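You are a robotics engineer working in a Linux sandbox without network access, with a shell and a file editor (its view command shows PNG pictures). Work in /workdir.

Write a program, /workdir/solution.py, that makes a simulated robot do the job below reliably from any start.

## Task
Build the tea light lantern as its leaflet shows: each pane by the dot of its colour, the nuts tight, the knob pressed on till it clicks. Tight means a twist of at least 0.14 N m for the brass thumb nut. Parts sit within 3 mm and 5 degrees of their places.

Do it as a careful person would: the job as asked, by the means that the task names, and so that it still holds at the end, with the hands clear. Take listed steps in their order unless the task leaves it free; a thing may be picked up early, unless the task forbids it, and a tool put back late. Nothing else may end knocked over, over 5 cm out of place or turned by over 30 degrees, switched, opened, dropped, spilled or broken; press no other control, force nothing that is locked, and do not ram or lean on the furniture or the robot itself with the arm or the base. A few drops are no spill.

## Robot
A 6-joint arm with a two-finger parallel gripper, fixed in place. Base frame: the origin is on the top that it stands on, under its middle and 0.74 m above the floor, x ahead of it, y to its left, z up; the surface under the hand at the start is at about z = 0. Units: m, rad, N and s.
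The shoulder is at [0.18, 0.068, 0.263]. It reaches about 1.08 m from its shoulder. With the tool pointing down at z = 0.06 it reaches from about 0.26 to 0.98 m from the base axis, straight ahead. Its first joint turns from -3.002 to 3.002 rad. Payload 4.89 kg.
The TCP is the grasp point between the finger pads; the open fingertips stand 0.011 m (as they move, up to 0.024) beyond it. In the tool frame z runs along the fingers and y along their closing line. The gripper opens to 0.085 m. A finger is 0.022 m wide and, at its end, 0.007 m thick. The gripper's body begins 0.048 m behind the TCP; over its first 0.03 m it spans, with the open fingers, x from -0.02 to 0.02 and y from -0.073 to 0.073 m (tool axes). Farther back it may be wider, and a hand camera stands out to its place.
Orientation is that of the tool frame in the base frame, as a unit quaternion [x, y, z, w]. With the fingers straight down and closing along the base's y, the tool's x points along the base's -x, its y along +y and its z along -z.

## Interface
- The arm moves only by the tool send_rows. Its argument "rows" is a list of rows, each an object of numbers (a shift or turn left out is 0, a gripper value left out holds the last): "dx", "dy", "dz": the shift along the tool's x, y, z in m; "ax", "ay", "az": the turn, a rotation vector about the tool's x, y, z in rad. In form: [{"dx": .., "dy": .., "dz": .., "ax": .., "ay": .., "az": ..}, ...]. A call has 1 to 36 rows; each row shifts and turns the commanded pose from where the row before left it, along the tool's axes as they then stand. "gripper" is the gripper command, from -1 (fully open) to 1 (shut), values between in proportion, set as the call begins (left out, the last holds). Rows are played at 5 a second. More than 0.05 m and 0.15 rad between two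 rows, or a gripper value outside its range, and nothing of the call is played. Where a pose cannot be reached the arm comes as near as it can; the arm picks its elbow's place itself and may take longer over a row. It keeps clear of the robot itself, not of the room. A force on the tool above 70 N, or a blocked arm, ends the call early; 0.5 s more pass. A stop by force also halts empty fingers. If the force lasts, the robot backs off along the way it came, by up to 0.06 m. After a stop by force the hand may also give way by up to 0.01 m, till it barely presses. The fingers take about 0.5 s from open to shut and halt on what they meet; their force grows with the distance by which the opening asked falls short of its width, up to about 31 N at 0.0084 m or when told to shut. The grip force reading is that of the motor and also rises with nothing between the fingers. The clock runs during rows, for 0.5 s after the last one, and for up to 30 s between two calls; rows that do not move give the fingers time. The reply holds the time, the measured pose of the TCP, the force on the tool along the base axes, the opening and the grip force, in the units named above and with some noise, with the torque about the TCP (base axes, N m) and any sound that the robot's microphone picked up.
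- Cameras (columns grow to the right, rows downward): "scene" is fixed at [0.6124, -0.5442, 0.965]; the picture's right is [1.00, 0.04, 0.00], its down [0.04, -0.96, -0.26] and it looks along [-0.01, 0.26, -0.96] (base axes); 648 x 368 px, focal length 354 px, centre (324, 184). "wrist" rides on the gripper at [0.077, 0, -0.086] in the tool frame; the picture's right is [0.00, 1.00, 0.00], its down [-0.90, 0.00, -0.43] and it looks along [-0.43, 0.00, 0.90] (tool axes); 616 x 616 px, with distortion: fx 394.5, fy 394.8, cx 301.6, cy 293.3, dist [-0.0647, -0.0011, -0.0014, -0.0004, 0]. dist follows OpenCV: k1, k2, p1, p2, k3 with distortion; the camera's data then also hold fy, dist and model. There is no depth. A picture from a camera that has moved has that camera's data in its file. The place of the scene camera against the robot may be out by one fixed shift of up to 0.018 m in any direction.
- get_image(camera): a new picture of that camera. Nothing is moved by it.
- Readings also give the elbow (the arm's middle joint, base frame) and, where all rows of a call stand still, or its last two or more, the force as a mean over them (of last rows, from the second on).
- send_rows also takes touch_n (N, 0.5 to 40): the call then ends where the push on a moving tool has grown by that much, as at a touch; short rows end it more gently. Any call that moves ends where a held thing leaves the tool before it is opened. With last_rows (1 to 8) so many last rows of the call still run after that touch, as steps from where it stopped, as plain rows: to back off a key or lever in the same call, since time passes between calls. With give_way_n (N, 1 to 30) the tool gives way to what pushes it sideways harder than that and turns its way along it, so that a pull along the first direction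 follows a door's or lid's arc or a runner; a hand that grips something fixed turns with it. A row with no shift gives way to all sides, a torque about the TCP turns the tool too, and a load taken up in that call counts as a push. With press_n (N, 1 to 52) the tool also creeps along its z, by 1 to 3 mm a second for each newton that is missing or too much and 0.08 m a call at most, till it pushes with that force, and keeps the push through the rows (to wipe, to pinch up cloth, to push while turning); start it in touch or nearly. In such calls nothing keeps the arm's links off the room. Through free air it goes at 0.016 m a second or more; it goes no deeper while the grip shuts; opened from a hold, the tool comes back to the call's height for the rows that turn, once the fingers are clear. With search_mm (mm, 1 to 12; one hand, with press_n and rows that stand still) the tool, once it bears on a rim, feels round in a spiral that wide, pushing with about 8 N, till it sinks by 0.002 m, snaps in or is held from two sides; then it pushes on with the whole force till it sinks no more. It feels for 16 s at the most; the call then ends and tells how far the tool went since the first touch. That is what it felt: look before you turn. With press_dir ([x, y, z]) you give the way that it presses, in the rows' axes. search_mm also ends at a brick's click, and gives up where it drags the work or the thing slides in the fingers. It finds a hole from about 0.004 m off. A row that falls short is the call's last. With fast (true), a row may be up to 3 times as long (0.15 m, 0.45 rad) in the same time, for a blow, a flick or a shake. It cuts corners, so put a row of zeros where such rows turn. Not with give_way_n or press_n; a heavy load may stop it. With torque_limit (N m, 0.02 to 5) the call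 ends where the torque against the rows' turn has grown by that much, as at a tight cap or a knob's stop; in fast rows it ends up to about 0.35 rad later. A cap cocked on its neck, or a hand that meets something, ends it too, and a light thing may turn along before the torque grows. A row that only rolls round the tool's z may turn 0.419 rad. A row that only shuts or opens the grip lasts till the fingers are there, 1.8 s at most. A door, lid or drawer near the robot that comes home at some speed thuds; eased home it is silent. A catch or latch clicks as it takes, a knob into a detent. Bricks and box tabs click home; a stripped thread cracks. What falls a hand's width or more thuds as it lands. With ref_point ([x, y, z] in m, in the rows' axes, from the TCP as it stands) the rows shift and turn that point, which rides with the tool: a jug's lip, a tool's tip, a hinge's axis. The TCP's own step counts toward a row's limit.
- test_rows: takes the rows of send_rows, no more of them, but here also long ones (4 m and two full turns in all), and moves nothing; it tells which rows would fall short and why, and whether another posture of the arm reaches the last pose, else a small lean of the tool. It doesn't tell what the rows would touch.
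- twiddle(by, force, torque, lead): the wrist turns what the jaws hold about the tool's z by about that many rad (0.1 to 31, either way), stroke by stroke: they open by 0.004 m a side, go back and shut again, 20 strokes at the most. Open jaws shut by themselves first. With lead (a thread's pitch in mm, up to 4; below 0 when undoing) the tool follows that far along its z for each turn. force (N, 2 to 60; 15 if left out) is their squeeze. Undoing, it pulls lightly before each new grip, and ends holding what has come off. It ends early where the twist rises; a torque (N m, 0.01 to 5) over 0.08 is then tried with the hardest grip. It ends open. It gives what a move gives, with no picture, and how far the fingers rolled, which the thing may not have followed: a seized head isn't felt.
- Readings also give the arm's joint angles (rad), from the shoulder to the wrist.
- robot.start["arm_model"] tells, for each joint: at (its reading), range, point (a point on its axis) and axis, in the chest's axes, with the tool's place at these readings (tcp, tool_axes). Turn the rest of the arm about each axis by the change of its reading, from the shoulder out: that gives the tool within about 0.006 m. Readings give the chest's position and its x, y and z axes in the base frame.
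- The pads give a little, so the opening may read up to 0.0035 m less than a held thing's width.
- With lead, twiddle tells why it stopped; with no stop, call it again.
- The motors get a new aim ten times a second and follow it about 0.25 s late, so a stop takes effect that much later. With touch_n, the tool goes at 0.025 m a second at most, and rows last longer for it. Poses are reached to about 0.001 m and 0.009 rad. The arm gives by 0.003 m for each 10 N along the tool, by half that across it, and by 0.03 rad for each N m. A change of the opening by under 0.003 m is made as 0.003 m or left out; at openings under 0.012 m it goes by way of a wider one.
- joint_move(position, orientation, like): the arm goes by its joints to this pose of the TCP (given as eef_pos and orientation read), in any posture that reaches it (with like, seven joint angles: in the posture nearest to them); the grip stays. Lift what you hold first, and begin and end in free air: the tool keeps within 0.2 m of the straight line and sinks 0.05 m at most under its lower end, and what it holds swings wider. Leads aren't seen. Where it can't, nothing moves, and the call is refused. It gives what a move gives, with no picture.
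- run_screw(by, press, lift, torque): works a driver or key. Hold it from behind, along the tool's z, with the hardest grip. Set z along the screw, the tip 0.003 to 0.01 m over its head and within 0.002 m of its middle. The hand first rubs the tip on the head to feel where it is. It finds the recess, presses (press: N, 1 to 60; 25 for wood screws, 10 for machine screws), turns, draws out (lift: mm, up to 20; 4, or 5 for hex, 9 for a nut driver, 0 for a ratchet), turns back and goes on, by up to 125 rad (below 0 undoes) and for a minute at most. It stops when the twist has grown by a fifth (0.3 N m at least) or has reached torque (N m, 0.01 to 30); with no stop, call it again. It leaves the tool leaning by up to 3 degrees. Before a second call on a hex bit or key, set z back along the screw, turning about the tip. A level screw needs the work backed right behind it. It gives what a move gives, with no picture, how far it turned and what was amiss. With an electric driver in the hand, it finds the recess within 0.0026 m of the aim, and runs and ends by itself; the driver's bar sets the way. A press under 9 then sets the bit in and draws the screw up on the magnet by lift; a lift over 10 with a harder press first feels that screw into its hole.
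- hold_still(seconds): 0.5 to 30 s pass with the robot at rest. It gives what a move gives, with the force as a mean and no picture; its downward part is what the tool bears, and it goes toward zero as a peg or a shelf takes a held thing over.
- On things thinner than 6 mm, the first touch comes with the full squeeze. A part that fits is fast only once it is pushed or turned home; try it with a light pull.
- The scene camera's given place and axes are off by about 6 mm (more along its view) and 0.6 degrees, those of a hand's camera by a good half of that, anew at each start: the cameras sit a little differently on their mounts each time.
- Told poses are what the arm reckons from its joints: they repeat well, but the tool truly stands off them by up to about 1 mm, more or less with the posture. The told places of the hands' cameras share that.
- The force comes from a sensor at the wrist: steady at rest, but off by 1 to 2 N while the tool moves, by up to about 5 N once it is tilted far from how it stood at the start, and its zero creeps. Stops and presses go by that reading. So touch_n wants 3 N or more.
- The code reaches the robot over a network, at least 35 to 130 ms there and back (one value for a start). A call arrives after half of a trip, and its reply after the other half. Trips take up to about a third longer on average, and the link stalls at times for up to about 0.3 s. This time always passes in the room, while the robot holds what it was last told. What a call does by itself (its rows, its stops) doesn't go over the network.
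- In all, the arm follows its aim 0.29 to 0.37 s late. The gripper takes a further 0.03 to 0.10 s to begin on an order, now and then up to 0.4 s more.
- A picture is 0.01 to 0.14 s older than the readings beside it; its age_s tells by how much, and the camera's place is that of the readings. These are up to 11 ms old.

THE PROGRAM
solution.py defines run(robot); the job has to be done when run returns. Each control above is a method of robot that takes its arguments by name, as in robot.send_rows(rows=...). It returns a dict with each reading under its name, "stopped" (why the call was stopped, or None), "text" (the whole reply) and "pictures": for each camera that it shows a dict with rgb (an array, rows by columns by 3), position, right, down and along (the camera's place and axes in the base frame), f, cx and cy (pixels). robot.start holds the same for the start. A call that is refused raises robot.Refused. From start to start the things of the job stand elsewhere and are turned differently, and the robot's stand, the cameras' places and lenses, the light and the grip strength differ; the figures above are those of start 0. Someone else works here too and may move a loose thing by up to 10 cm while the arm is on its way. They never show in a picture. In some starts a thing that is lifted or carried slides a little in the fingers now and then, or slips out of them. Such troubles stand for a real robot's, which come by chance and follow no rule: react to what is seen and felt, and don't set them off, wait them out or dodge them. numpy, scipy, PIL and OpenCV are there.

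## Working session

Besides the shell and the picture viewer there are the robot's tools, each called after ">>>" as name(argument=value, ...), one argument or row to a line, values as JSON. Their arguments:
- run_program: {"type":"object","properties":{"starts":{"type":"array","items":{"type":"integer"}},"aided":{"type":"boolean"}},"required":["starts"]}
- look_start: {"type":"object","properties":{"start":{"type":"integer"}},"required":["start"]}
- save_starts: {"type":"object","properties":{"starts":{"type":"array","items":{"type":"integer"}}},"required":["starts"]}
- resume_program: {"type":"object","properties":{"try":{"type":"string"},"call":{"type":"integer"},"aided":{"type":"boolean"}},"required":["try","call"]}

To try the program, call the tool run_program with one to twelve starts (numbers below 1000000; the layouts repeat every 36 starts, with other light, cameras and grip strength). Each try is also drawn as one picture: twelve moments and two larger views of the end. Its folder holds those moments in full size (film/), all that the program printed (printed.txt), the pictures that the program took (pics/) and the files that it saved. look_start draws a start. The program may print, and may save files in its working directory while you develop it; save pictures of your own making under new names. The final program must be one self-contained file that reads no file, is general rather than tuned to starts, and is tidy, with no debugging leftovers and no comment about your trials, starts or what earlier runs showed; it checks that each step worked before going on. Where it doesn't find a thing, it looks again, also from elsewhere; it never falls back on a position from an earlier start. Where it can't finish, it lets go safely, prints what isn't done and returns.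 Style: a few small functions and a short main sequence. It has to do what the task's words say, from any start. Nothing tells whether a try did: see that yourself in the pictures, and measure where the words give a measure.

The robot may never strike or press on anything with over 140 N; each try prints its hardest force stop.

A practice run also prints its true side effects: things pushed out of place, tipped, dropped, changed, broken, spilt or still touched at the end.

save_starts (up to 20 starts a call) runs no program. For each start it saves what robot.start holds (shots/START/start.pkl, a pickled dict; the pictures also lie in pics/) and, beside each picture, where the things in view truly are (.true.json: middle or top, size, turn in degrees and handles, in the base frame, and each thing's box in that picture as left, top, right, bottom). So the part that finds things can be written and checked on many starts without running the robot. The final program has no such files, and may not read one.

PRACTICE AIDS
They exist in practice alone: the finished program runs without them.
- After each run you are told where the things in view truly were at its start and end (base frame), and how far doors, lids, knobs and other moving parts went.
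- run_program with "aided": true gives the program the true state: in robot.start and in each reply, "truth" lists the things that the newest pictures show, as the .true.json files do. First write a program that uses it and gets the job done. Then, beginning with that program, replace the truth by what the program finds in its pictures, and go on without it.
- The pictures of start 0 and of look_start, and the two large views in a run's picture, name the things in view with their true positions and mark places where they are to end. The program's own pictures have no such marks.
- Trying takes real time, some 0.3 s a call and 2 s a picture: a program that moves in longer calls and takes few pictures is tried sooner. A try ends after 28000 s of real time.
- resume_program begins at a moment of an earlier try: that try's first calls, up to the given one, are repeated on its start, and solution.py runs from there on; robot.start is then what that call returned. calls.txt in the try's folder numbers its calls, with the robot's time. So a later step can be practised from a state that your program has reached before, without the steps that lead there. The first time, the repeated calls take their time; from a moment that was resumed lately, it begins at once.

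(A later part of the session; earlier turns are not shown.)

```bash
cd /workdir; cat src/f_work.py src/g_main.py
```

```text
# ---------------------------------------------------------------- choosing grasps and places

FRAME_WALL = 45.8
EDGE_GRIP_DROP = 44  # fingers on a pane's side edges have to stay above the rods; the grooves guide it from there
FIRST_TURN, TIGHT = 2.2, 0.2  # rad by which a nut is started, and N m at which it is left
FEELING_HEIGHTS = {COASTER: 8.5, HOLDER: 2, **{pane: pane.height for pane in PANES}}
SPIRAL = [(0, 0), (0, 1.1), (0, -1.1), (1.2, 0), (-1.2, 0), *circle(2.1, count=8)]


def clearance(points, things):
    """How near the points come to any of the things."""
    gaps = [30.0]
    for thing in things:
        near = norm(points[:, :2] - thing.pose[:2, 3], axis=1) < thing.shape.radius + 30
        gaps.extend(thing.distance(points[near]))
    return min(gaps)


def doubt(points, views):
    """Grows with the points behind and under which no picture has shown the bare table; the low ones count most."""
    points = points[points[:, 2] < 250][::3]
    heights = points[:, 2]
    unseen, covered = colour_share(views, "table", np.array([points, points * (1, 1, 0)]))[0] == 0
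    return (4 * np.average(unseen, weights=np.where(heights < 120, 3, 1)) + 4 * covered[heights < 160].mean()
            + np.log1p(unseen @ (heights < 40)))


def strain(tool):
    """Grows as a pose nears the end of the arm's range or the robot's own body."""
    first, roll, spare = posture(tool)
    wrist = norm((tool[:2, 3] - WRIST_TO_TCP * tool[:2, 2]) - (FIRST_AXIS, 0))
    return abs(roll) / 8 + max(0, 295 - wrist) / 4 + max(0, -1.88 - first) * 40 + max(0, 10 - spare) / 5


def grasp_at(shape, x, y, lean):
    """The tool pose that grips a shape at a spot, with a lean."""
    width, tips, corners = shape.grip
    return pointing((x, y, max(tips, corners + 11 * abs(np.sin(lean)))), 0, lean) @ flat(z=-fingertip(width))


def grasps(thing):
    """Tool poses that would hold a thing, with the opening on the way in; leaning, narrow or off-centre ones cost."""
    shape = thing.shape
    yaws = np.arange(0, 2 * PI, PI if shape.period == PI else PI / 2 if shape.period else PI / 12)
    yaws += PI / 2 * (shape is POST_BY_ENDS)
    places = {FRAME: [(0, FRAME_WALL), (0, -FRAME_WALL)], LYING_POST: [(x, 0) for x in range(-30, 31, 15)],
              **{pane: [(18, 0)] for pane in FLAT_PANES}}
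    tight = 18 if shape in PANES else 9
    leans, fits = np.arange(-60, 61, 6) * DEG, {(18, 0), (tight, 0), (tight, 5), (tight, -5)}
    for lean, yaw, (x, y), (spare, shift) in itertools.product(leans, yaws, places.get(shape, [(0, 0)]), fits):
        x += shift - np.clip(lean * 25, -14, 14) * (shape in PANES) + 3.5 * np.sign(lean) * (shape.tilt == 180)
        tool = thing.pose @ flat(yaw=yaw) @ grasp_at(shape, x, y, lean)
        yield 12 * abs(lean) + (18 - spare) / 4 + abs(shift) / 2, (tool, shape.grip[0] + spare)


def placings(bench, shape, hold, seat):
    """The turns in which a thing held like this can be set on its seat; the best comes first."""
    if shape is NUT and (tilt_of(hold) < PI - 3 * DEG or abs(hold[0, 3]) > 2.5):
        return []
    if shape is not shape.part:
        seat = raised(seat, EDGE_GRIP_DROP) @ inv(shape.rest)
    found = []
    first = 0 if shape.period else -yaw_of(inv(hold))
    for yaw in first + np.arange(0, 2 * PI, shape.period or PI / 4):
        tool = bench.lantern.pose @ seat @ flat(yaw=yaw) @ inv(hold)
        if reachable(tool) and reachable(raised(tool, 140 - seat[2, 3])):
            room = clearance(hand_points(tool, shape.grip[0] + 8), [bench.lantern])
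            if room > 1.2:
                found.append((max(0, 5 - room) + strain(tool), yaw))
    return [seat @ flat(yaw=yaw) for _, yaw in sorted(found)]


@functools.cache
def tipped_back(shape, degrees):
    return Tipped(shape.part, shape.tilt - degrees, shape.waist, shape.grip[0])


def overturns(shape, hold):
    """A fallen thing's shape and hold after turns about the pads that bring it to its next rest; the greatest first."""
    yaws = (0, PI) if shape in FLAT_PANES else (0,) if shape.period else yaw_of(inv(hold)) + np.array((0, PI))
    for degrees, yaw in itertools.product((0,) if shape in FLAT_PANES else (0, 5, 10, 15), yaws):
        after = tipped_back(shape, min(shape.tilt, 90) - (degrees // 3 if shape.part is POST else degrees))
        new_hold = hold @ flat(yaw=yaw) @ shape.rest @ inv(after.rest)
        palm = apply(inv(new_hold), HAND_BODY)
        tips = apply(inv(new_hold), np.vstack(fingers(round(shape.grip[0]))))
        if palm[:, 2].min() > 4 and tips[:, 2].min() > -1.5 and tilt_of(new_hold) > PI - 66 * DEG:
            yield after, new_hold


def sequel(bench, shape, hold, seat):
    """What it costs later on to hold a thing like this."""
    if not shape.tilt:
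        return 0 if seat is None or placings(bench, shape, hold, seat) else 6
    for after, new_hold in overturns(shape, hold):
        return 8 * (PI - tilt_of(new_hold)) ** 2 + (after.tilt - max(0, shape.tilt - 90)) / 4
    return 23


def sight_line(bench, tool, thing):
    """Points on the way from the camera to a thing."""
    return np.linspace((tool @ bench.seat)[:3, 3], thing.middle(), 16)


def blocked_before(bench, tool):
    """How often the fingers have met something in about this pose."""
    return sum(norm((tool - bump)[:3, 3]) < 30 and abs(tool[:3, 1] @ bump[:3, 1]) > 0.9 for bump in bench.bumps)


def plan_grasp(bench, thing, seat):
    """The best grasp that the arm can get to, its opening, and the way to the pose from which to look first."""
    def judge(tool, opening):
        if not (reachable(tool) and reachable(raised(tool, bench.lantern.shape.top() + HEADROOM))):
            return None
        points = hand_points(tool, opening)
        if clearance(points, others) < 1 or points[:, 2].min() < 0.5:
            return None
        room = min(clearance(points, others), clearance(apply(tool, HAND_BODY), others) - 6)
        hidden = sum(max(0, 10 - clearance(sight_line(bench, raised(tool, z), thing), others)) for z in (0, 80))
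        return (doubt(points, bench.overview) + np.interp(room, (-5, 1, 12), (45, 2.5, 0))
                + hidden / 8 * (thing.shape not in PANES) + strain(tool) + 5 * blocked_before(bench, tool)
                + sequel(bench, thing.shape, inv(tool) @ thing.pose, seat))

    others = bench.things(but=thing)
    for tool, opening in itertools.islice(best_first(list(grasps(thing)), judge), 60):
        way = bench.route(raised(tool, 80))
        if way and bench.arm.can_pass(*way, tool):
            note("grasp", thing.shape.name, thing.shape.tilt, tool[:3, 3], "posture", np.array(posture(tool)), "lean", (PI - tilt_of(tool)) / DEG, "way", len(way), "opening", opening, "hold x", (inv(tool) @ thing.pose)[0, 3])  # dev
            return tool, opening, way
    if thing.shape is LYING_POST:
        thing.shape = POST_BY_ENDS
        return plan_grasp(bench, thing, seat)
    raise Trouble(f"the {thing.shape.name} is out of reach")


def free_places(bench):
    """Poses on the bare table at which the held thing can be put down and taken up again; the best comes first."""
    def judge(place):
        cost = 0
        for tool in (place @ inv(bench.hold), place @ grasp_at(shape, 0, 0, -min(shape.tilt, 90) * DEG / 2)):
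            points = hand_points(tool, shape.grip[0] + 18)
            room = clearance(points, others)
            if room < 5 or points[:, 2].min() < -5 or not reachable(tool) or not reachable(raised(tool, 140)):
                return None
            cost += 2 * doubt(points, bench.overview) + (30 - room) / 10 + strain(tool)
        return cost

    shape, others, options = bench.held.shape, bench.things(but=bench.held), []
    middle, radii = bearing(bench.lantern.pose[:2, 3]), (8, shape.radius, shape.radius + 20, shape.radius + 55)
    turns = np.arange(0, 2 * PI, PI / 4) if shape.tilt or tilt_of(bench.hold) < PI - 0.3 else (0,)
    for distance, yaw in itertools.product(range(370, 800, 30), middle + np.arange(-0.84, 0.85, 0.06)):
        spot = heading(yaw) * distance
        rings = np.dstack([[circle(radius, *spot[:2], 16) for radius in radii], np.zeros((4, 16))])
        bare = colour_share(bench.overview, "table", rings)[0] > 0.25
        if (bare[:3].all() and clearance(rings[:3].reshape(-1, 3) + UP * 5, others) > 10
                and norm(spot - bench.lantern.pose[:3, 3]) > 165):
            cost = norm(spot - bench.arm.pose[:3, 3]) / 300 + 4 * (1 - bare[3].mean())
            options += [(cost, (flat(*spot, yaw + turn + PI - yaw_of(inv(bench.hold))),)) for turn in turns]
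    return [place for place, in itertools.islice(best_first(options, judge), 12)]


# ---------------------------------------------------------------- handling

def approach(bench, thing, seat):
    """Goes over a loose thing and measures it from there; gives the tool pose for the grasp and the opening."""
    tool, opening, way = plan_grasp(bench, thing, seat)
    shape, planned = thing.shape, thing.pose
    if not bench.move(*way, gripper=-1.0):
        raise Trouble(f"the way to the {shape.name} was blocked")
    views = []
    for aside in (45, -45) if shape in PANES else (0,):
        if aside:
            bench.move(way[-1] @ flat(y=aside, z=-20))
        views.append(bench.look())
    if not bench.recognise(views, thing, 8):
        raise Trouble(f"the {shape.name} has gone from its place")
    if shape in PANES and not has_colour(views, shape, thing.pose):
        bench.forget(thing)
        raise Trouble(f"what stands there is not the {shape.name}")
    if abs(yaw_of(inv(planned) @ thing.pose)) > 0.3:
        return approach(bench, thing, seat)
    return thing.pose @ inv(planned) @ tool, opening


def straddle(bench, tool):
    """Gets the fingers round a flat pane, which is hardly narrower than they open; tells whether that worked.

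    One finger comes down beside the pane and nudges it along while the other is let down.
    """
    def canted(degrees, aside, height):
        return hinge @ pose((0, aside, height), (-degrees * DEG, 0, 0)) @ inv(hinge) @ tool

    corner = min(apply(tool, [(x, FULL_GAP / 2, fingertip(FULL_GAP)) for x in (-11, 11)]), key=lambda point: point[2])
    hinge = flat(*corner, bearing(tool[:3, 1]) - PI / 2)
    bench.move(canted(4, 3, 4), step=4, touch_n=6)
    bench.move(canted(4, 3, -5), step=0.7, touch_n=3)
    level = (bench.arm.pose - canted(4, 3, 0))[2, 3] + 0.9
    note("  straddle", level, bench.arm.reply["ft_force"])  # dev
    bench.move(canted(4, 3, level), canted(4, -1, level), step=2)
    arrived = bench.move(canted(0, -3.5, level), step=0.5, touch_n=8)
    note("  straddled", arrived, (inv(hinge) @ bench.arm.pose @ inv(tool) @ hinge)[:3, 3], bench.arm.reply["ft_force"])  # dev
    return level < 1.5 and arrived


def pick(bench, thing, seat):
    """Takes a loose thing, after a last look with the fingers round it, and lifts it."""
    tool, opening = approach(bench, thing, seat)
    arm, shape = bench.arm, thing.shape
    width, tips, _ = shape.grip
    arm.grip(opening)
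    bench.move(raised(tool, 80))
    arrived = bench.move(raised(tool, shape.height - tips + 8), step=5, touch_n=6)
    arm.settle()
    if not (arrived and (straddle(bench, tool) if shape in FLAT_PANES else bench.move(tool, step=4, touch_n=6))):
        bench.bumps.append(tool)
        raise Trouble(f"the fingers met something beside the {shape.name}")
    if shape.part not in PANES:
        arm.settle()
        before = thing.pose
        if not bench.recognise([bench.look()], thing, 5) or norm((thing.pose - before)[:3, 3]) > 3:
            raise Trouble(f"the {shape.name} has gone from its place")
    if shape in PANES:
        arm.settle()
    arm.grip(width - (4 if shape.part is TEA_LIGHT else 10 if shape in FLAT_PANES else 5))
    note("  closed", width, arm.asked, arm.gap, arm.reply["grasp_force"])  # dev
    if arm.empty() or arm.gap > width + (1.2 if shape is NUT else 2.5):
        arm.grip(opening)
        bench.forget(thing)
        raise Trouble(f"the fingers did not close on the {shape.name} as they should")
    take_hold(bench, thing)
    bench.move(raised(arm.aim, 25), step=8)


def take_hold(bench, thing):
    """Measures how the fingers have closed on a thing."""
    view, shape = bench.look(), thing.shape
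    place = view.tool @ squared(shape, inv(view.tool) @ thing.pose)
    if shape in FLAT_PANES:
        place, _ = locate([view], shape, thing.pose, bench.things(but=thing), 8)
        place = nearest_turn(place, flat(yaw=bearing((view.tool - place)[:2, 3])), PI) @ shape.rest
        shape = thing.shape = tipped_back(shape, 90)
        place = place @ inv(shape.rest)
    elif shape not in PANES:
        along_pads = flat(*place[:3, 3], bearing(view.tool[:3, 1]) + PI / 2)
        place = refine([view], shape, place, (2, 0, 0, 0, 0, 0), bench.things(but=thing), along_pads)
    note("  hold moved", view.tool[:3, :3].T @ (place - thing.pose)[:3, 3], turn_of(inv(thing.pose) @ place) / DEG, match([view], shape, place, 0)[1])  # dev
    bench.held, bench.hold, bench.origin = thing, inv(view.tool) @ place, place
    bench.imprint = Imprint(view, shape, place)


def squared(shape, hold):
    """A hold as the shut pads enforce it: midway between them, with its faces flat on them."""
    closing = np.round(hold[1, :3]) if shape.period else unit(hold[1, :3] * (1, 1, 0))
    pads = flat(z=12)
    hold = pads @ pose(turn=swing(hold[:3, :3] @ closing, np.array([0, 1.0, 0]))) @ inv(pads) @ hold
    hold[1, 3] = np.sign(hold[1, 3]) * FRAME_WALL * (shape is FRAME)
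    return hold


def check_hold(bench, view):
    """Notices where the held thing has slid in the fingers. A post that hangs askew would jam on its rod."""
    hold, score = follow(view, bench.imprint, bench.hold)
    slide = view.tool[:3, :3] @ (hold - bench.hold)[:3, 3]
    note("  hold", (hold - bench.hold)[:3, 3], turn_of(hold @ inv(bench.hold)) / DEG, score, "gap", bench.arm.gap)  # dev
    show(view, bench.held.shape, view.tool @ hold)  # dev
    if score > GOOD_FIT and (norm(slide[:2]) > 1.3 or abs(slide[2]) > 2):
        note("  SLID")  # dev
        bench.hold = hold
        if bench.held.shape is POST:
            raise Trouble("the post has slid in the fingers")
    bench.held.pose = view.tool @ bench.hold


def line_up(bench, goal):
    """Brings the held thing's foot exactly to a pose."""
    arm = bench.arm
    bench.move(goal @ inv(bench.hold), step=15)
    for _ in range(5):
        miss = (goal - arm.pose @ bench.hold)[:3, 3]
        if abs(miss[:2]).max() < 0.58:
            break
        bench.move(pose(np.round(miss) * (1, 1, 0)) @ arm.aim)
    note("  miss", miss, _)  # dev


def foot_height(bench):
    return (bench.arm.pose @ bench.hold)[2, 3] - bench.lantern.pose[2, 3]


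def lower(bench, height, step, force):
    """Lowers the held thing's foot to a height; tells whether it got there without touching."""
    depth = foot_height(bench) - height
    arrived = depth < 0.5 or bench.move(raised(bench.arm.aim, -depth), step=step, touch_n=force)
    note("  lower", height, arrived, "foot", (inv(bench.lantern.pose) @ bench.arm.pose @ bench.hold)[:3, 3], np.array(bench.arm.reply["ft_force"]))  # dev
    return arrived


def sink(bench, entry, floor):
    """Feels the held thing in past an entry and down onto a floor; tells whether it rests there.

    A pane may have slid down in the fingers unseen, so it may come to rest early.
    """
    early = 26 if bench.held.shape in PANES else 2.3
    if lower(bench, max(entry - 4, floor + 1), 1, 4) and lower(bench, floor + 6, 3.5, 6):
        lower(bench, floor - 6, 1, 6)
    if floor + 1.5 < foot_height(bench) < max(entry - 3, floor + 4):
        lower(bench, floor - 6, 1, 10)
    return foot_height(bench) - floor < early


def start_thread(bench):
    """Turns the held nut under a light push and tries it with a light pull; tells whether it has caught."""
    bench.arm.act(bench.robot.send_rows(rows=[{"az": FIRST_TURN / 8}] * 8, press_n=2))
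    note("  started", foot_height(bench), posture(bench.arm.pose)[1], bench.arm.reply["ft_force"])  # dev
    return not bench.move(raised(bench.arm.aim, 7), step=0.7, touch_n=6)


def sight(bench):
    """Checks the hold and the lantern's place in a new picture."""
    view = bench.look()
    if bench.held.shape not in PANES:
        check_hold(bench, view)
    bench.locate_lantern(view)


def insert(bench, seat, entry):
    """Sets the held thing on its seat, feeling round in a spiral where it catches on the rim."""
    shape = bench.held.shape
    over = raised(seat, entry + 5 - seat[2, 3])
    high = raised(seat, bench.lantern.shape.top() + HEADROOM - seat[2, 3])
    if not bench.travel(bench.lantern.pose @ high @ inv(bench.hold)):
        raise Trouble("the way to the lantern was blocked")
    sight(bench)
    bench.move(bench.lantern.pose @ high @ inv(bench.hold))
    if shape in PANES:
        line_up(bench, bench.lantern.pose @ raised(over, 25))
    if not bench.move(bench.lantern.pose @ raised(over, 3) @ inv(bench.hold), step=4, touch_n=5):
        raise Trouble(f"the {shape.name} met something over the lantern")
    for attempt, offset in enumerate(SPIRAL[:5] if shape in PANES else SPIRAL):
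        if attempt % 3 == 0:
            sight(bench)
        line_up(bench, bench.lantern.pose @ over @ flat(*offset))
        if sink(bench, entry, seat[2, 3]) and (shape is not NUT or start_thread(bench)):
            return
        stuck_inside = shape in (POST, *PANES) and foot_height(bench) < entry - 12
        bench.move(raised(bench.arm.aim, entry + 5 - foot_height(bench)), step=8)
        if stuck_inside:
            break
    raise Trouble(f"the {shape.name} would not go into its place")


def release(bench):
    """Opens the fingers a little and draws them up, clear of the thing."""
    thing, bench.held = bench.held, None
    thing.pose = bench.arm.pose @ bench.hold
    bench.arm.grip(thing.shape.grip[0] + 8)
    bench.move(raised(bench.arm.aim, 10), raised(bench.arm.aim, 70))
    bench.arm.grip(FULL_GAP)


def touch_down(bench, places):
    """Lowers the held thing onto the first of the places that the arm can get to, and gives that place."""
    for place in places:
        way = bench.route(raised(place, 90) @ inv(bench.hold))
        if way and bench.arm.can_pass(*way, place @ inv(bench.hold)):
            note("touch down", bench.held.shape.name, bench.held.shape.tilt, place[:3, 3], "lean", 180 - tilt_of(bench.hold) / DEG)  # dev
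            if bench.move(*way) and lower(bench, place[2, 3] + 30, 5, 6):
                line_up(bench, raised(place, 30))
                if lower(bench, place[2, 3] + 6, 3, 5):
                    lower(bench, place[2, 3] - 12, 1, 5)
                return place
    raise Trouble(f"there is no place to put the {bench.held.shape.name} down")


def set_down(bench):
    """Puts the held thing on the bare table or back where it was; a pane rather goes back into its rack."""
    thing, places, back = bench.held, free_places(bench), [bench.origin, bench.origin @ flat(yaw=PI)]
    place = touch_down(bench, back + places if thing.shape in PANES else places + back[:1])
    release(bench)
    thing.pose = flat(*thing.pose[:2, 3], place[2, 3], yaw_of(place))


def stand_up(bench):
    """Turns the held, fallen thing as far upright as the hand can, puts it down and sees how it comes to rest."""
    thing = bench.held
    for shape, hold in [*overturns(thing.shape, bench.hold), (thing.shape, bench.hold)]:
        thing.shape, bench.hold = shape, hold
        if places := free_places(bench):
            break
    touch_down(bench, places)
    release(bench)
    bench.forget(thing)
    bench.inspect(thing.middle(), apply(thing.pose, (-100, 0, 0)))
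    if bench.lacking(thing.shape.part):
        bench.review(thing.middle())


def square_up(bench):
    """Stands the held pane on the table between loose fingers and grips it anew, straight from above."""
    arm, shape = bench.arm, bench.held.shape
    place = flat(*touch_down(bench, free_places(bench))[:3, 3], bearing(arm.aim[:3, 1]) - PI / 2)
    thing, bench.held = bench.held, None
    arm.grip(12)
    bench.move(place @ grasp_at(shape, 0, 0, 0), step=4, turn_step=0.06)
    arm.settle()
    arm.grip(0)
    view = bench.look()
    place = view.tool @ squared(shape, inv(view.tool) @ place)
    trials = [place @ flat(x) for x in np.arange(-14, 14, 0.5)]
    place = max(trials, key=lambda trial: match([view], PANE_CORNER, trial, 0)[1])
    place = refine([view], PANE_CORNER, place, (1, 0, 0, 0, 0, 0))
    note("  squared up", (inv(view.tool) @ place)[:3, 3], match([view], PANE_CORNER, place, 0)[1], len(view.edges(PANE_CORNER, place)[0]))  # dev
    bench.held, bench.hold = thing, inv(view.tool) @ place
    bench.move(raised(arm.aim, 30), step=8)


def lay_flat(bench):
    """Lays a pane that is held by its side edges on the table again."""
    thing = bench.held
    lying = FLAT_PANES[PANES.index(thing.shape.part)]
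    thing.shape, bench.hold = lying, bench.hold @ thing.shape.rest @ inv(lying.rest)
    set_down(bench)


def regrip(bench):
    shape = bench.held.shape
    if shape.part in PANES:
        (square_up if shape in PANES else lay_flat)(bench)
    else:
        (set_down if shape is shape.part else stand_up)(bench)


def feel_top(bench, shape, seat):
    """Feels with the shut fingers whether the pane or cup on a seat is all the way down."""
    arm = bench.arm
    top = bench.lantern.pose @ raised(seat, FEELING_HEIGHTS[shape])
    tools = sorted((top @ flat(yaw=yaw) @ pointing((0, 3.5, fingertip(0)), 0)
                    for yaw in np.arange(0, 2 * PI, shape.period or PI / 2)),
                   key=lambda tool: norm(turn_of(inv(arm.aim) @ tool)))
    arm.grip(0)
    tool = next((tool for tool in tools if bench.travel(raised(tool, 45))), None)
    if tool is None:
        raise Trouble(f"the top of the {shape.name} is out of reach")
    if bench.move(raised(tool, 5), step=4, touch_n=10):
        bench.move(raised(tool, -6), step=1, touch_n=4)
    height = (arm.pose - tool)[2, 3]
    note("  top", height)  # dev
    bench.move(raised(tool, 60))
    arm.grip(FULL_GAP)
    return -3 < height < 1.6


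def press_home(bench, seat):
    """Presses on the knob with the shut fingers, harder each time; tells whether it clicked."""
    arm = bench.arm
    top = bench.lantern.pose @ raised(seat, KNOB.height + fingertip(0))
    tool = min((pointing(top[:3, 3], yaw_of(top) + yaw) for yaw in (0, PI)), key=strain)
    arm.grip(0)
    if not bench.travel(raised(tool, 12)):
        raise Trouble("the way to the knob was blocked")
    arm.settle()
    bench.move(raised(tool, -5), step=1.5, touch_n=4)
    for force in (12, 22, 32, 42, 50):
        if "snap" not in arm.sounds:
            arm.act(bench.robot.send_rows(rows=[{"dz": 0.0}] * 8, press_n=force))
            note("  press", force, arm.pose[2, 3] - tool[2, 3], arm.reply["ft_force"], arm.sounds)  # dev
    bench.move(raised(arm.aim, 70))
    arm.grip(FULL_GAP)
    return "snap" in arm.sounds


def screw_down(bench):
    """Turns the started nut down its rod, from a fresh grip that bears no load; tells whether it is tight."""
    arm = bench.arm
    arm.grip(NUT.grip[0] + 10)
    arm.move(arm.aim @ flat(yaw=-FIRST_TURN), turn_step=0.3)
    rolled = 0  # dev
    for _ in range(6):
        reply = arm.act(bench.robot.twiddle(by=20, force=15, torque=TIGHT, lead=1))
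        rolled += reply["fingers rolled"]  # dev
        note("  twiddle", rolled, foot_height(bench), reply["stopped"], arm.sounds)  # dev
        if reply["stopped"] and "torque asked" in reply["stopped"]:
            return foot_height(bench) < FRAME_TOP + 2.5
        if arm.gap < NUT.grip[0] / 2:
            break
    return False


# ---------------------------------------------------------------- the job

ATTEMPTS = 7


def leaflet(dots):
    """The steps in their order: the part, its seat on the base and the height at which it begins to go in."""
    return [(COASTER, flat(z=17), 20), (HOLDER, flat(z=25.5), 30), (TEA_LIGHT, flat(z=27.5), 39),
            *[(POST, flat(x, y, 17, k * PI / 2), ROD_TOP) for k, (x, y) in enumerate(CORNERS)],
            *[(pane, flat(yaw=dots[pane.colour] * PI / 2) @ flat(ROD, 0, 20.5, PI / 2), 95) for pane in PANES],
            (FRAME, flat(z=95), ROD_TOP),
            *[(NUT, flat(*CORNERS[k], 111), ROD_TOP) for k in (0, 2, 1, 3)],
            (COWL, flat(z=98), 105), (KNOB, flat(z=141.5), 148)]


def get_bearings(bench):
    """Finds the base, starting where the scene camera looks, and then the loose parts."""
    scene = camera_pose(bench.robot.start["pictures"]["scene"])
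    guess = bearing(scene[:3, 3] - scene[:3, 2] * scene[2, 3] / scene[2, 2])
    for attempts_left in (2, 1, 0):
        bench.lantern.pose = bench.find_base(guess)
        try:
            bench.study_base()
            break
        except Trouble:
            if not attempts_left:
                raise
    bench.take_stock()


def make_room(bench):
    """Moves the small parts away that the hand could hardly get at once the lantern has grown beside them."""
    finished = Thing(Lantern(), bench.lantern.pose)
    for shape, seat, _ in leaflet(bench.dots):
        finished.shape.add(shape, seat)
    for thing in [thing for thing in bench.loose if thing.shape in (NUT, COWL, KNOB)]:
        if not any(reachable(tool) and clearance(hand_points(tool, opening), [finished]) > 8
                   for cost, (tool, opening) in grasps(thing) if cost < 0.1):
            note("hemmed in", thing.shape.name, thing.pose[:2, 3])  # dev
            pick(bench, thing, None)
            set_down(bench)


def take(bench, part, seat):
    """Gets a part into the fingers so that it can be set on its seat; gives the seat in the turn that suits."""
    for _ in range(6):
        if not bench.held:
            pick(bench, bench.find(part, seat), seat)
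        for turned_seat in placings(bench, bench.held.shape, bench.hold, seat) if not bench.held.shape.tilt else []:
            if bench.route(bench.lantern.pose @ turned_seat @ inv(bench.hold)):
                return turned_seat
        regrip(bench)
    raise Trouble(f"no grasp of the {part.name} suits its place")


def check_seated(bench, shape, seat):
    """Looks whether a part has stayed on its seat, and whether a post has its grooves the right way."""
    views, goal = [bench.look()], bench.lantern.pose @ seat
    place, score = match(views, shape, goal, 2, others=bench.things())
    note("  left", (inv(goal) @ place)[:3, 3], score, has_colour(views, shape, place))  # dev
    show(views[0], shape, place)  # dev
    if score < POOR_FIT and not has_colour(views, shape, place):
        raise Trouble(f"the {shape.name} did not stay in its place")
    if shape is POST and abs(yaw_of(inv(goal) @ locate(views, POST, place, bench.things(), 2)[0])) > PI / 4:
        raise Trouble("the post's grooves face the wrong way")


def fit_part(bench, shape, seat, entry):
    """One step of the leaflet."""
    turned_seat = take(bench, shape, seat)
    note("  seat", turned_seat[:3, 3], yaw_of(turned_seat) / DEG)  # dev
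    thing = bench.held
    bench.arm.sounds = ""
    insert(bench, turned_seat, entry)
    done = True
    if shape is NUT:
        done, seat = screw_down(bench), raised(seat, FRAME_TOP - seat[2, 3])
    release(bench)
    bench.forget(thing)
    if shape in FEELING_HEIGHTS and not feel_top(bench, shape, seat):
        raise Trouble(f"the {shape.name} does not sit right")
    if shape is KNOB:
        done = press_home(bench, turned_seat)
    check_seated(bench, shape, seat)
    if not done:
        bench.faults.append(f"the {shape.name} is not home")
    bench.lantern.shape.add(shape, seat)


def recover(bench):
    """Makes a fresh start: a held thing is gripped anew; else the place of the trouble is looked at again."""
    if bench.held:
        regrip(bench)
    else:
        point = bench.arm.pose[:3, 3]
        bench.move(raised(bench.arm.aim, 70))
        bench.arm.grip(FULL_GAP)
        bench.review(point)


def carry_out(bench, action, *arguments):
    """Does something, with several fresh starts after trouble."""
    for attempt in range(ATTEMPTS):
        try:
            if attempt:
                recover(bench)
            return action(bench, *arguments)
        except Trouble as trouble:
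            note("TROUBLE", trouble)  # dev
            dev_trouble(bench, trouble)  # dev
            if attempt == ATTEMPTS - 1:
                raise


def withdraw(bench):
    """Puts down what is still held, if need be on whatever is under it, and takes the hand clear."""
    with contextlib.suppress(Trouble):
        if bench.held:
            set_down(bench)
    with contextlib.suppress(Trouble):
        if bench.held:
            lower(bench, -10, 3, 5)
            release(bench)
    bench.arm.move(raised(bench.arm.aim, max(30, 260 - bench.arm.aim[2, 3])))


def run(robot):
    bench = Bench(robot)
    dev_begin(bench)  # dev
    try:
        if not bench.dots:  # dev
            get_bearings(bench)
        if not bench.lantern.shape.parts:  # dev
            with contextlib.suppress(Trouble):
                carry_out(bench, make_room)
        checkpoint(bench)  # dev
        for step in leaflet(bench.dots)[len(bench.lantern.shape.parts):DEV_STOP]:
            carry_out(bench, fit_part, *step)
            checkpoint(bench)  # dev
    except (Trouble, robot.Refused) as trouble:
        bench.faults.append(f"{trouble}, so the lantern has only {len(bench.lantern.shape.parts)} of its parts")
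    withdraw(bench)
    print("Not done: " + "; ".join(bench.faults) + "." if bench.faults else "The lantern is built.")
```

```bash
cd /workdir; for s in 72 79 83 84 85 86 87 88 89 91 92; do echo "== $s"; grep -E "started|twiddle" runs/041_start$s/log.txt | awk '{ if ($2=="started") printf "\n  start %s (%s)", $3, $7; else printf " | %s %s %s", $3,$4,($5=="None"?"-":"T") }'; echo; done; cat src/c_arm.py
```

```text
== 72

  start 110.27 (-0.10)) | 18.15 108.38 - | 33.86 104.28 - | 35.27 103.88 T
  start 110.49 (2.20)) | 18.33 107.69 - | 35.85 104.09 T
  start 110.37 (-0.40)) | 18.33 106.88 - | 34.03 104.68 - | 35.45 104.27 T
  start 110.36 (0.80)) | 18.15 106.66 - | 35.87 104.06 T
== 79

  start 111.35 (1.40)) | 17.98 108.15 - | 33.69 105.86 - | 35.50 104.95 T
  start 111.91 (1.20)) | 18.15 108.71 - | 35.57 105.81 T
  start 110.66 (0.60)) | 18.15 108.07 - | 33.86 105.67 - | 35.67 105.18 T
  start 110.85 (0.60)) | 18.15 107.85 - | 35.59 105.58 T
== 83

  start 110.81 (1.90)) | 18.15 108.11 - | 35.60 104.31 T
  start 110.66 (0.50)) | 18.33 108.16 - | 35.78 104.86 T
  start 110.49 (1.90)) | 18.33 107.59 - | 35.76 104.30 T
  start 111.02 (2.30)) | 18.15 107.12 - | 35.60 104.03 T
== 84

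  start 110.23 (3.70)) | 17.98 107.13 - | 35.53 103.14 T
  start 110.51 (0.90)) | 18.15 107.71 - | 35.60 105.12 T
  start 110.44 (1.10)) | 18.15 106.34 - | 33.86 102.84 - | 35.29 102.54 T
  start 110.68 (1.30)) | 17.98 108.28 - | 35.43 104.78 T
== 85

  start 110.55 (2.50)) | 18.33 107.95 - | 34.03 104.44 - | 35.81 104.14 T
  start 110.61 (2.60)) | 18.50 108.11 - | 34.21 104.71 - | 35.57 104.32 T
  start 110.34 (0.10)) | 18.50 107.45 - | 34.21 104.05 - | 35.66 103.64 T
  start 110.51 (0.10)) | 18.33 110.01 - | 34.03 107.01 - | 35.81 106.31 T
== 86

  start 110.19 (0.90)) | 18.33 107.79 - | 35.76 104.69 T
  start 110.36 (3.40)) | 18.15 107.77 - | 35.59 104.16 T
  start 109.88 (2.00)) | 18.33 107.48 - | 34.03 105.68 - | 35.45 105.28 T
  start 109.92 (0.40)) | 18.15 107.62 - | 33.68 104.11 - | 35.52 103.62 T
== 87

  start 111.04 (1.00)) | 17.98 108.14 - | 33.69 105.83 - | 35.50 105.44 T
  start 110.48 (2.10)) | 18.15 108.08 - | 33.86 104.58 - | 35.66 104.58 T
  start 110.57 (0.00)) | 18.15 107.38 - | 33.86 104.18 - | 35.67 104.38 T
  start 110.97 (1.50)) | 17.98 108.28 - | 33.69 105.47 - | 35.50 105.07 T
== 88

  start 110.59 (2.70)) | 18.15 106.99 - | 33.86 103.59 - | 35.27 103.19 T
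  start 110.02 (2.00)) | 18.33 107.61 - | 35.53 104.25 T
  start 110.12 (2.50)) | 18.33 107.12 - | 35.87 103.81 T
  start 110.28 (1.10)) | 18.15 108.28 - | 35.60 104.99 T
== 89

  start 110.83 (1.50)) | 18.15 107.93 - | 35.62 103.94 T
  start 110.34 (3.10)) | 18.33 106.75 - | 34.03 104.75 - | 35.46 104.45 T
  start 111.26 (1.20)) | 18.33 111.06 - | 35.78 107.97 T
  start 110.37 (0.90)) | 18.15 107.58 - | 33.86 104.67 - | 35.29 104.27 T
== 91

  start 110.19 (2.20)) | 18.15 107.01 - | 35.60 104.62 T
  start 109.65 (1.00)) | 18.33 106.35 - | 35.34 102.65 T
  start 109.61 (2.90)) | 18.33 105.61 - | 35.78 101.92 T
  start 109.64 (3.70)) | 18.15 105.64 - | 33.86 102.15 - | 35.71 101.45 T
== 92

  start 110.27 (1.00)) | 18.68 106.48 - | 35.71 103.08 T
  start 110.23 (1.40)) | 17.98 106.53 - | 33.69 103.83 - | 35.88 103.43 T
  start 110.28 (1.90)) | 17.98 106.79 - | 33.69 103.29 - | 35.88 102.18 T
  start 110.69 (-1.10)) | 18.50 107.29 - | 34.21 104.40 - | 35.59 103.99 T


# ---------------------------------------------------------------- arm

FIRST_AXIS, SHOULDER_Z, WRIST_SIDE, WRIST_LINK, WRIST_TO_TCP, STRETCH = 60, 263, 134, 100, 242, 812
ROLL_LIMIT = 3.0
FULL_GAP = 85
HOUSING = 55 * unit(np.array(list(itertools.product((-1, 0, 1), repeat=3))))


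def wrist_axes(tool):
    """The first joint, the middle of the wrist and the directions of the two links that lead up to it."""
    wrist = tool[:3, 3] - WRIST_TO_TCP * tool[:3, 2]
    offset = wrist[:2] - (FIRST_AXIS, 0)
    first = bearing(offset) - np.arcsin(min(1, WRIST_SIDE / norm(offset)))
    side = heading(first + PI / 2)
    return first, wrist, side, unit(np.cross(tool[:3, 2], side))


def posture(tool):
    """The first joint, the last joint and the reach to spare at a tool pose."""
    first, wrist, side, link = wrist_axes(tool)
    roll = np.arctan2(np.cross(link, -tool[:3, 0]) @ tool[:3, 2], link @ -tool[:3, 0])
    return first, roll, STRETCH - norm(wrist - (FIRST_AXIS, 0, SHOULDER_Z) - WRIST_SIDE * side - WRIST_LINK * link)


def hand_points(tool, gap):
    """Points of the fingers, the hand and the housings of the wrist at a tool pose."""
    _, wrist, side, link = wrist_axes(tool)
    housings = wrist - np.array([(0, 0), (50, 0), (WRIST_LINK, 0), (WRIST_LINK, 65), (WRIST_LINK, 130)]) @ (link, side)
    hand = apply(tool, np.vstack([*fingers(min(FULL_GAP, round(gap))), HAND_BODY]))
    return np.vstack([hand, *(housings[:, None] + HOUSING)])


def reachable(tool):
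    _, roll, spare = posture(tool)
    return abs(roll) < ROLL_LIMIT and spare > 0


def between(start, end, step, turn_step):
    """Poses along a straight line, rolling the way round that the last joint allows."""
    lean = swing(start[:3, 2], end[:3, 2])
    roll = yaw_of(inv(pose(turn=lean) @ start) @ end)
    (first0, roll0, _), (first1, roll1, _) = posture(start), posture(end)
    roll += 2 * PI * round((roll1 - roll0 - wrap(first1 - first0) - roll) / (2 * PI))
    shift = end[:3, 3] - start[:3, 3]
    count = int(max(1, np.ceil(norm(shift) / step), np.ceil(np.hypot(norm(lean), roll) / turn_step)))
    poses = []
    for part in np.arange(1, count + 1) / count:
        poses.append(pose(turn=lean * part) @ start @ flat(yaw=roll * part))
        poses[-1][:3, 3] = start[:3, 3] + shift * part
    return poses


class Arm:
    """Moves the tool and keeps the latest readings."""

    def __init__(self, robot):
        self.robot = robot
        self.sounds, self.asked = "", FULL_GAP
        self.act(robot.start)

    def read(self, reply):
        self.reply = reply
        self.pose = pose(np.array(reply["eef_pos"]) * 1000, Rotation.from_quat(reply["orientation"]).as_rotvec())
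        self.gap = reply["finger_gap"] * 1000
        self.sounds += "".join(line for line in reply["text"].splitlines() if line.startswith("heard"))
        return reply

    def act(self, reply):
        """Takes over from a call that has left the tool where it saw fit."""
        self.read(reply)
        self.aim = self.pose
        return reply

    def rows(self, goals, step, turn_step):
        rows, last = [], self.aim
        for goal in goals:
            for target in between(last, goal, step, turn_step):
                change = inv(last) @ target
                values = np.r_[change[:3, 3] / 1000, turn_of(change)]
                rows.append(dict(zip(("dx", "dy", "dz", "ax", "ay", "az"), values.tolist())))
                last = target
        return rows

    def can_pass(self, *goals):
        return "would fall short" not in self.robot.test_rows(rows=self.rows(goals, 150, 0.7)[:36])["text"]

    def move(self, *goals, step=40, turn_step=0.14, **options):
        """Goes through the goals in straight lines; tells whether it got to the last one."""
        rows = self.rows(goals, step, turn_step)
        for first in range(0, len(rows), 36):
            reply = self.read(self.robot.send_rows(rows=rows[first:first + 36], **options))
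            if reply["stopped"] or "out of reach" in reply["text"]:
                self.aim = self.pose
                return False
        self.aim = goals[-1]
        return True

    def settle(self):
        """Takes out what the tool stands off its aim by more than the drive's own grain."""
        goal = self.aim
        for _ in range(3):
            shift = self.pose[:3, 3] - goal[:3, 3]
            turn = turn_of(self.pose @ inv(goal))
            shift, turn = shift * (abs(shift) > 0.65), turn * (abs(turn) > 0.006)
            if not shift.any() and not turn.any():
                break
            self.aim = pose(turn=turn) @ goal
            self.aim[:3, 3] = goal[:3, 3] + shift
            if not self.move(goal):
                break

    def grip(self, gap):
        """Sets the opening and waits till the fingers are there or press on something."""
        self.asked = float(np.clip(gap, 0, FULL_GAP))
        self.read(self.robot.send_rows(rows=[{"dz": 0.0}], gripper=1 - 2 * self.asked / FULL_GAP))
        if abs(self.gap - self.asked) > 2 and self.reply["grasp_force"] < 10:
            self.read(self.robot.hold_still(seconds=1.0))

    def empty(self):
        """Whether nothing keeps the fingers from the opening asked."""
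        return self.gap < self.asked + (0.25 if self.reply["grasp_force"] > 0.8 else 1.2)
```

```bash
cd /workdir; sed -n '/^ *1241/,/^ *1420/p' runs/041_start89/log.txt | cut -c1-200; ls runs/041_start89 | head -30
```

```text
1241   twiddle 35.46 104.45 the twist at the wrist rose to the torque asked for 
1245   left [-0.47 0.47 0.00] 0.49 True
1245 CHECKPOINT 14 real 2079.65 cpu 196.90 MB 299
1245 grasp nut 0 [646.0 -404.4 29.0] posture [-0.79 0.78 212.7] lean 0.00 way 3 opening 40 hold x 0.00
1249   see nut [0.08 -0.21 0.00] [0.00 0.00 0.00] 0.49 1.00
1257   see nut [-0.35 0.18 0.00] [0.00 0.00 0.00] 0.48 1.00
1258   closed 22 17.00 21.80 17.70
1258   hold moved [0.14 0.08 0.00] [-0.00 -0.16 0.00] 0.37
1260   seat [-48.0 48.0 111.0] 0.02
1262   hold [0.86 -0.00 -1.67] [-0.01 -0.53 0.00] 0.67 gap 21.80
1262   lantern [-0.25 0.04 0.00] -0.37 0.53
1266   hold [-0.49 -0.00 -0.05] [-0.02 -2.00 0.01] 0.64 gap 21.80
1266   lantern [-0.26 -0.04 0.00] 0.12 0.43
1267   miss [-0.43 -0.43 0.24] 0
1269     stop [485.4 -252.7 140.7] gap 21.10 stopped in row 5: the force on the tool changed by as much as was asked; the commanded pose now lies on the ro 
1269   lower 112.00 False foot [-47.6 48.5 111.8] [-2.60 1.70 -1.00]
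1271   started 111.26 2.18 (-8.10 2.60 1.20)
1274     stop [483.8 -252.9 140.2] gap 21.10 stopped in row 8: the force on the tool changed by as much as was asked; the commanded pose now lies on the ro 
1339   twiddle 18.33 111.06 None 
1415   twiddle 35.78 107.97 the twist at the wrist rose to the torque asked for 
1418   left [-0.01 1.89 0.00] 0.49 True
1418 CHECKPOINT 15 real 2443.65 cpu 198.79 MB 299
1418 grasp nut 0 [706.6 -379.4 29.0] posture [-0.71 -1.23 174.4] lean 0.00 way 3 opening 40 hold x 0.00
1424   see nut [-0.45 0.09 0.00] [0.00 0.00 0.00] 0.51 1.00
1432   see nut [0.12 -0.05 0.00] [0.00 0.00 0.00] 0.44 1.00
1433   closed 22 17.00 21.80 18.00
1433   hold moved [0.08 -0.56 -0.00] [0.00 0.00 0.00] 0.40
1435   seat [48.0 -48.0 111.0] -120.21
1439   hold [-0.02 0.05 -0.02] [-0.02 -0.06 -0.01] 0.72 gap 21.80
1439   lantern [0.03 1.55 0.00] -0.47 0.46
1442   hold [-0.01 -0.00 0.00] [-0.00 -0.04 -0.00] 0.70 gap 21.80
1442   lantern [0.38 0.64 0.00] -0.06 0.37
1444   miss [-0.53 0.43 0.73] 1
1446   lower 112.00 True foot [48.2 -48.7 112.0] [-0.90 0.60 0.10]
1446   lower 117.00 True foot [48.2 -48.7 112.0] [-0.90 0.60 0.10]
1448     stop [619.7 -252.4 140.6] gap 21.80 stopped in row 6: the force on the tool changed by as much as was asked; the commanded pose now lies on the ro 
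1448   lower 105.00 False foot [48.5 -48.2 110.8] [-0.20 1.10 0.40]
1450   started 110.37 2.35 (-0.10 1.30 0.90)
1452     stop [620.0 -252.5 140.2] gap 21.80 stopped in row 6: the force on the tool changed by as much as was asked; the commanded pose now lies on the ro 
1515   twiddle 18.15 107.58 None 
1575   twiddle 33.86 104.67 None 
1598   twiddle 35.29 104.27 the twist at the wrist rose to the torque asked for 
1602   left [1.41 0.50 0.00] 0.51 True
1602 CHECKPOINT 16 real 2827.31 cpu 200.54 MB 299
1602 grasp cowl 0 [641.2 -116.0 48.0] posture [-0.43 -0.43 333.9] lean 0.00 way 3 opening 46 hold x 0.00
1613   see cowl [-0.31 -0.04 0.00] [0.00 0.00 0.00] 0.61 0.89
1620   see cowl [-0.13 0.22 0.00] [0.00 0.00 0.00] 0.57 0.95
1621   closed 28 23.00 27.50 18.00
1621   hold moved [0.03 -0.45 0.00] [-0.14 0.00 0.00] 0.50
1623   seat [0.00 0.00 98.0] -89.98
1626   hold [-0.09 -0.03 2.16] [0.08 -0.10 -0.01] 0.90 gap 27.50
1626   SLID
1626   lantern [0.66 -0.90 0.00] 0.63 0.53
1630   hold [0.04 -0.01 -0.04] [0.02 0.06 -0.01] 0.92 gap 27.50
1630   lantern [-0.21 -0.04 0.00] 0.05 0.43
1631   miss [-0.30 -0.08 0.28] 0
1634   lower 101 True foot [-0.01 0.13 101.2] [-0.20 1.50 -0.40]
1634   lower 104.00 True foot [-0.01 0.13 101.2] [-0.20 1.50 -0.40]
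1636     stop [552.4 -252.1 147.9] gap 27.50 stopped in row 7: the force on the tool changed by as much as was asked; the commanded pose now lies on the ro 
1636   lower 92.00 False foot [-0.15 0.27 97.8] [-0.20 1.60 0.70]
1639   left [-0.00 0.00 0.00] 0.58 True
1639 CHECKPOINT 17 real 2868.19 cpu 206.67 MB 299
1639 grasp knob 0 [724.3 -183.9 32.0] posture [-0.47 -0.47 235.8] lean 0.00 way 3 opening 42 hold x 0.00
1644   see knob [-0.17 0.40 0.00] [0.00 0.00 0.00] 0.45 1.00
1651   see knob [-0.30 -0.20 0.00] [0.00 0.00 0.00] 0.53 1.00
1652   closed 24 19.00 23.70 18.20
1652   hold moved [0.08 0.30 0.00] [0.06 0.00 0.00] 0.47
1654   seat [0.00 0.00 141.5] -90.02
1657   hold [0.01 0.02 0.02] [0.00 0.03 -0.00] 0.66 gap 23.70
1657   lantern [0.05 -0.07 0.00] -0.02 0.56
1660   hold [-0.15 0.02 -0.05] [0.01 -0.50 -0.00] 0.64 gap 23.70
1660   lantern [0.21 -0.06 0.00] -0.00 0.52
1661   miss [0.08 -0.15 0.79] 0
1664   lower 144 True foot [0.01 -0.39 144.6] [0.00 1.50 0.60]
1664   lower 147.50 True foot [0.01 -0.39 144.6] [0.00 1.50 0.60]
1666     stop [553.8 -252.6 173.6] gap 23.70 stopped in row 9: the force on the tool changed by as much as was asked; the commanded pose now lies on the ro 
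1666   lower 135.50 False foot [0.29 -0.25 141.3] [-0.50 1.30 2.10]
1676     stop [552.5 -251.5 190.8] gap 0.00 stopped in row 12: the force on the tool changed by as much as was asked; the commanded pose now lies on the r 
1678   press 12 -1.91 (-2.80 3.80 12.70) heard: snap
1681   left [-0.00 0.94 0.00] 0.37 True
1681 CHECKPOINT 18 real 2924.01 cpu 208.62 MB 299
calls.txt
cp_00.pkl
cp_01.pkl
cp_02.pkl
cp_03.pkl
cp_04.pkl
cp_05.pkl
cp_06.pkl
cp_07.pkl
cp_08.pkl
cp_09.pkl
cp_10.pkl
cp_11.pkl
cp_12.pkl
cp_13.pkl
cp_14.pkl
cp_15.pkl
cp_16.pkl
cp_17.pkl
cp_18.pkl
film
film.png
log.txt
pics
printed.txt
show001.jpg
show002.jpg
show003.jpg
show004.jpg
show005.jpg
```

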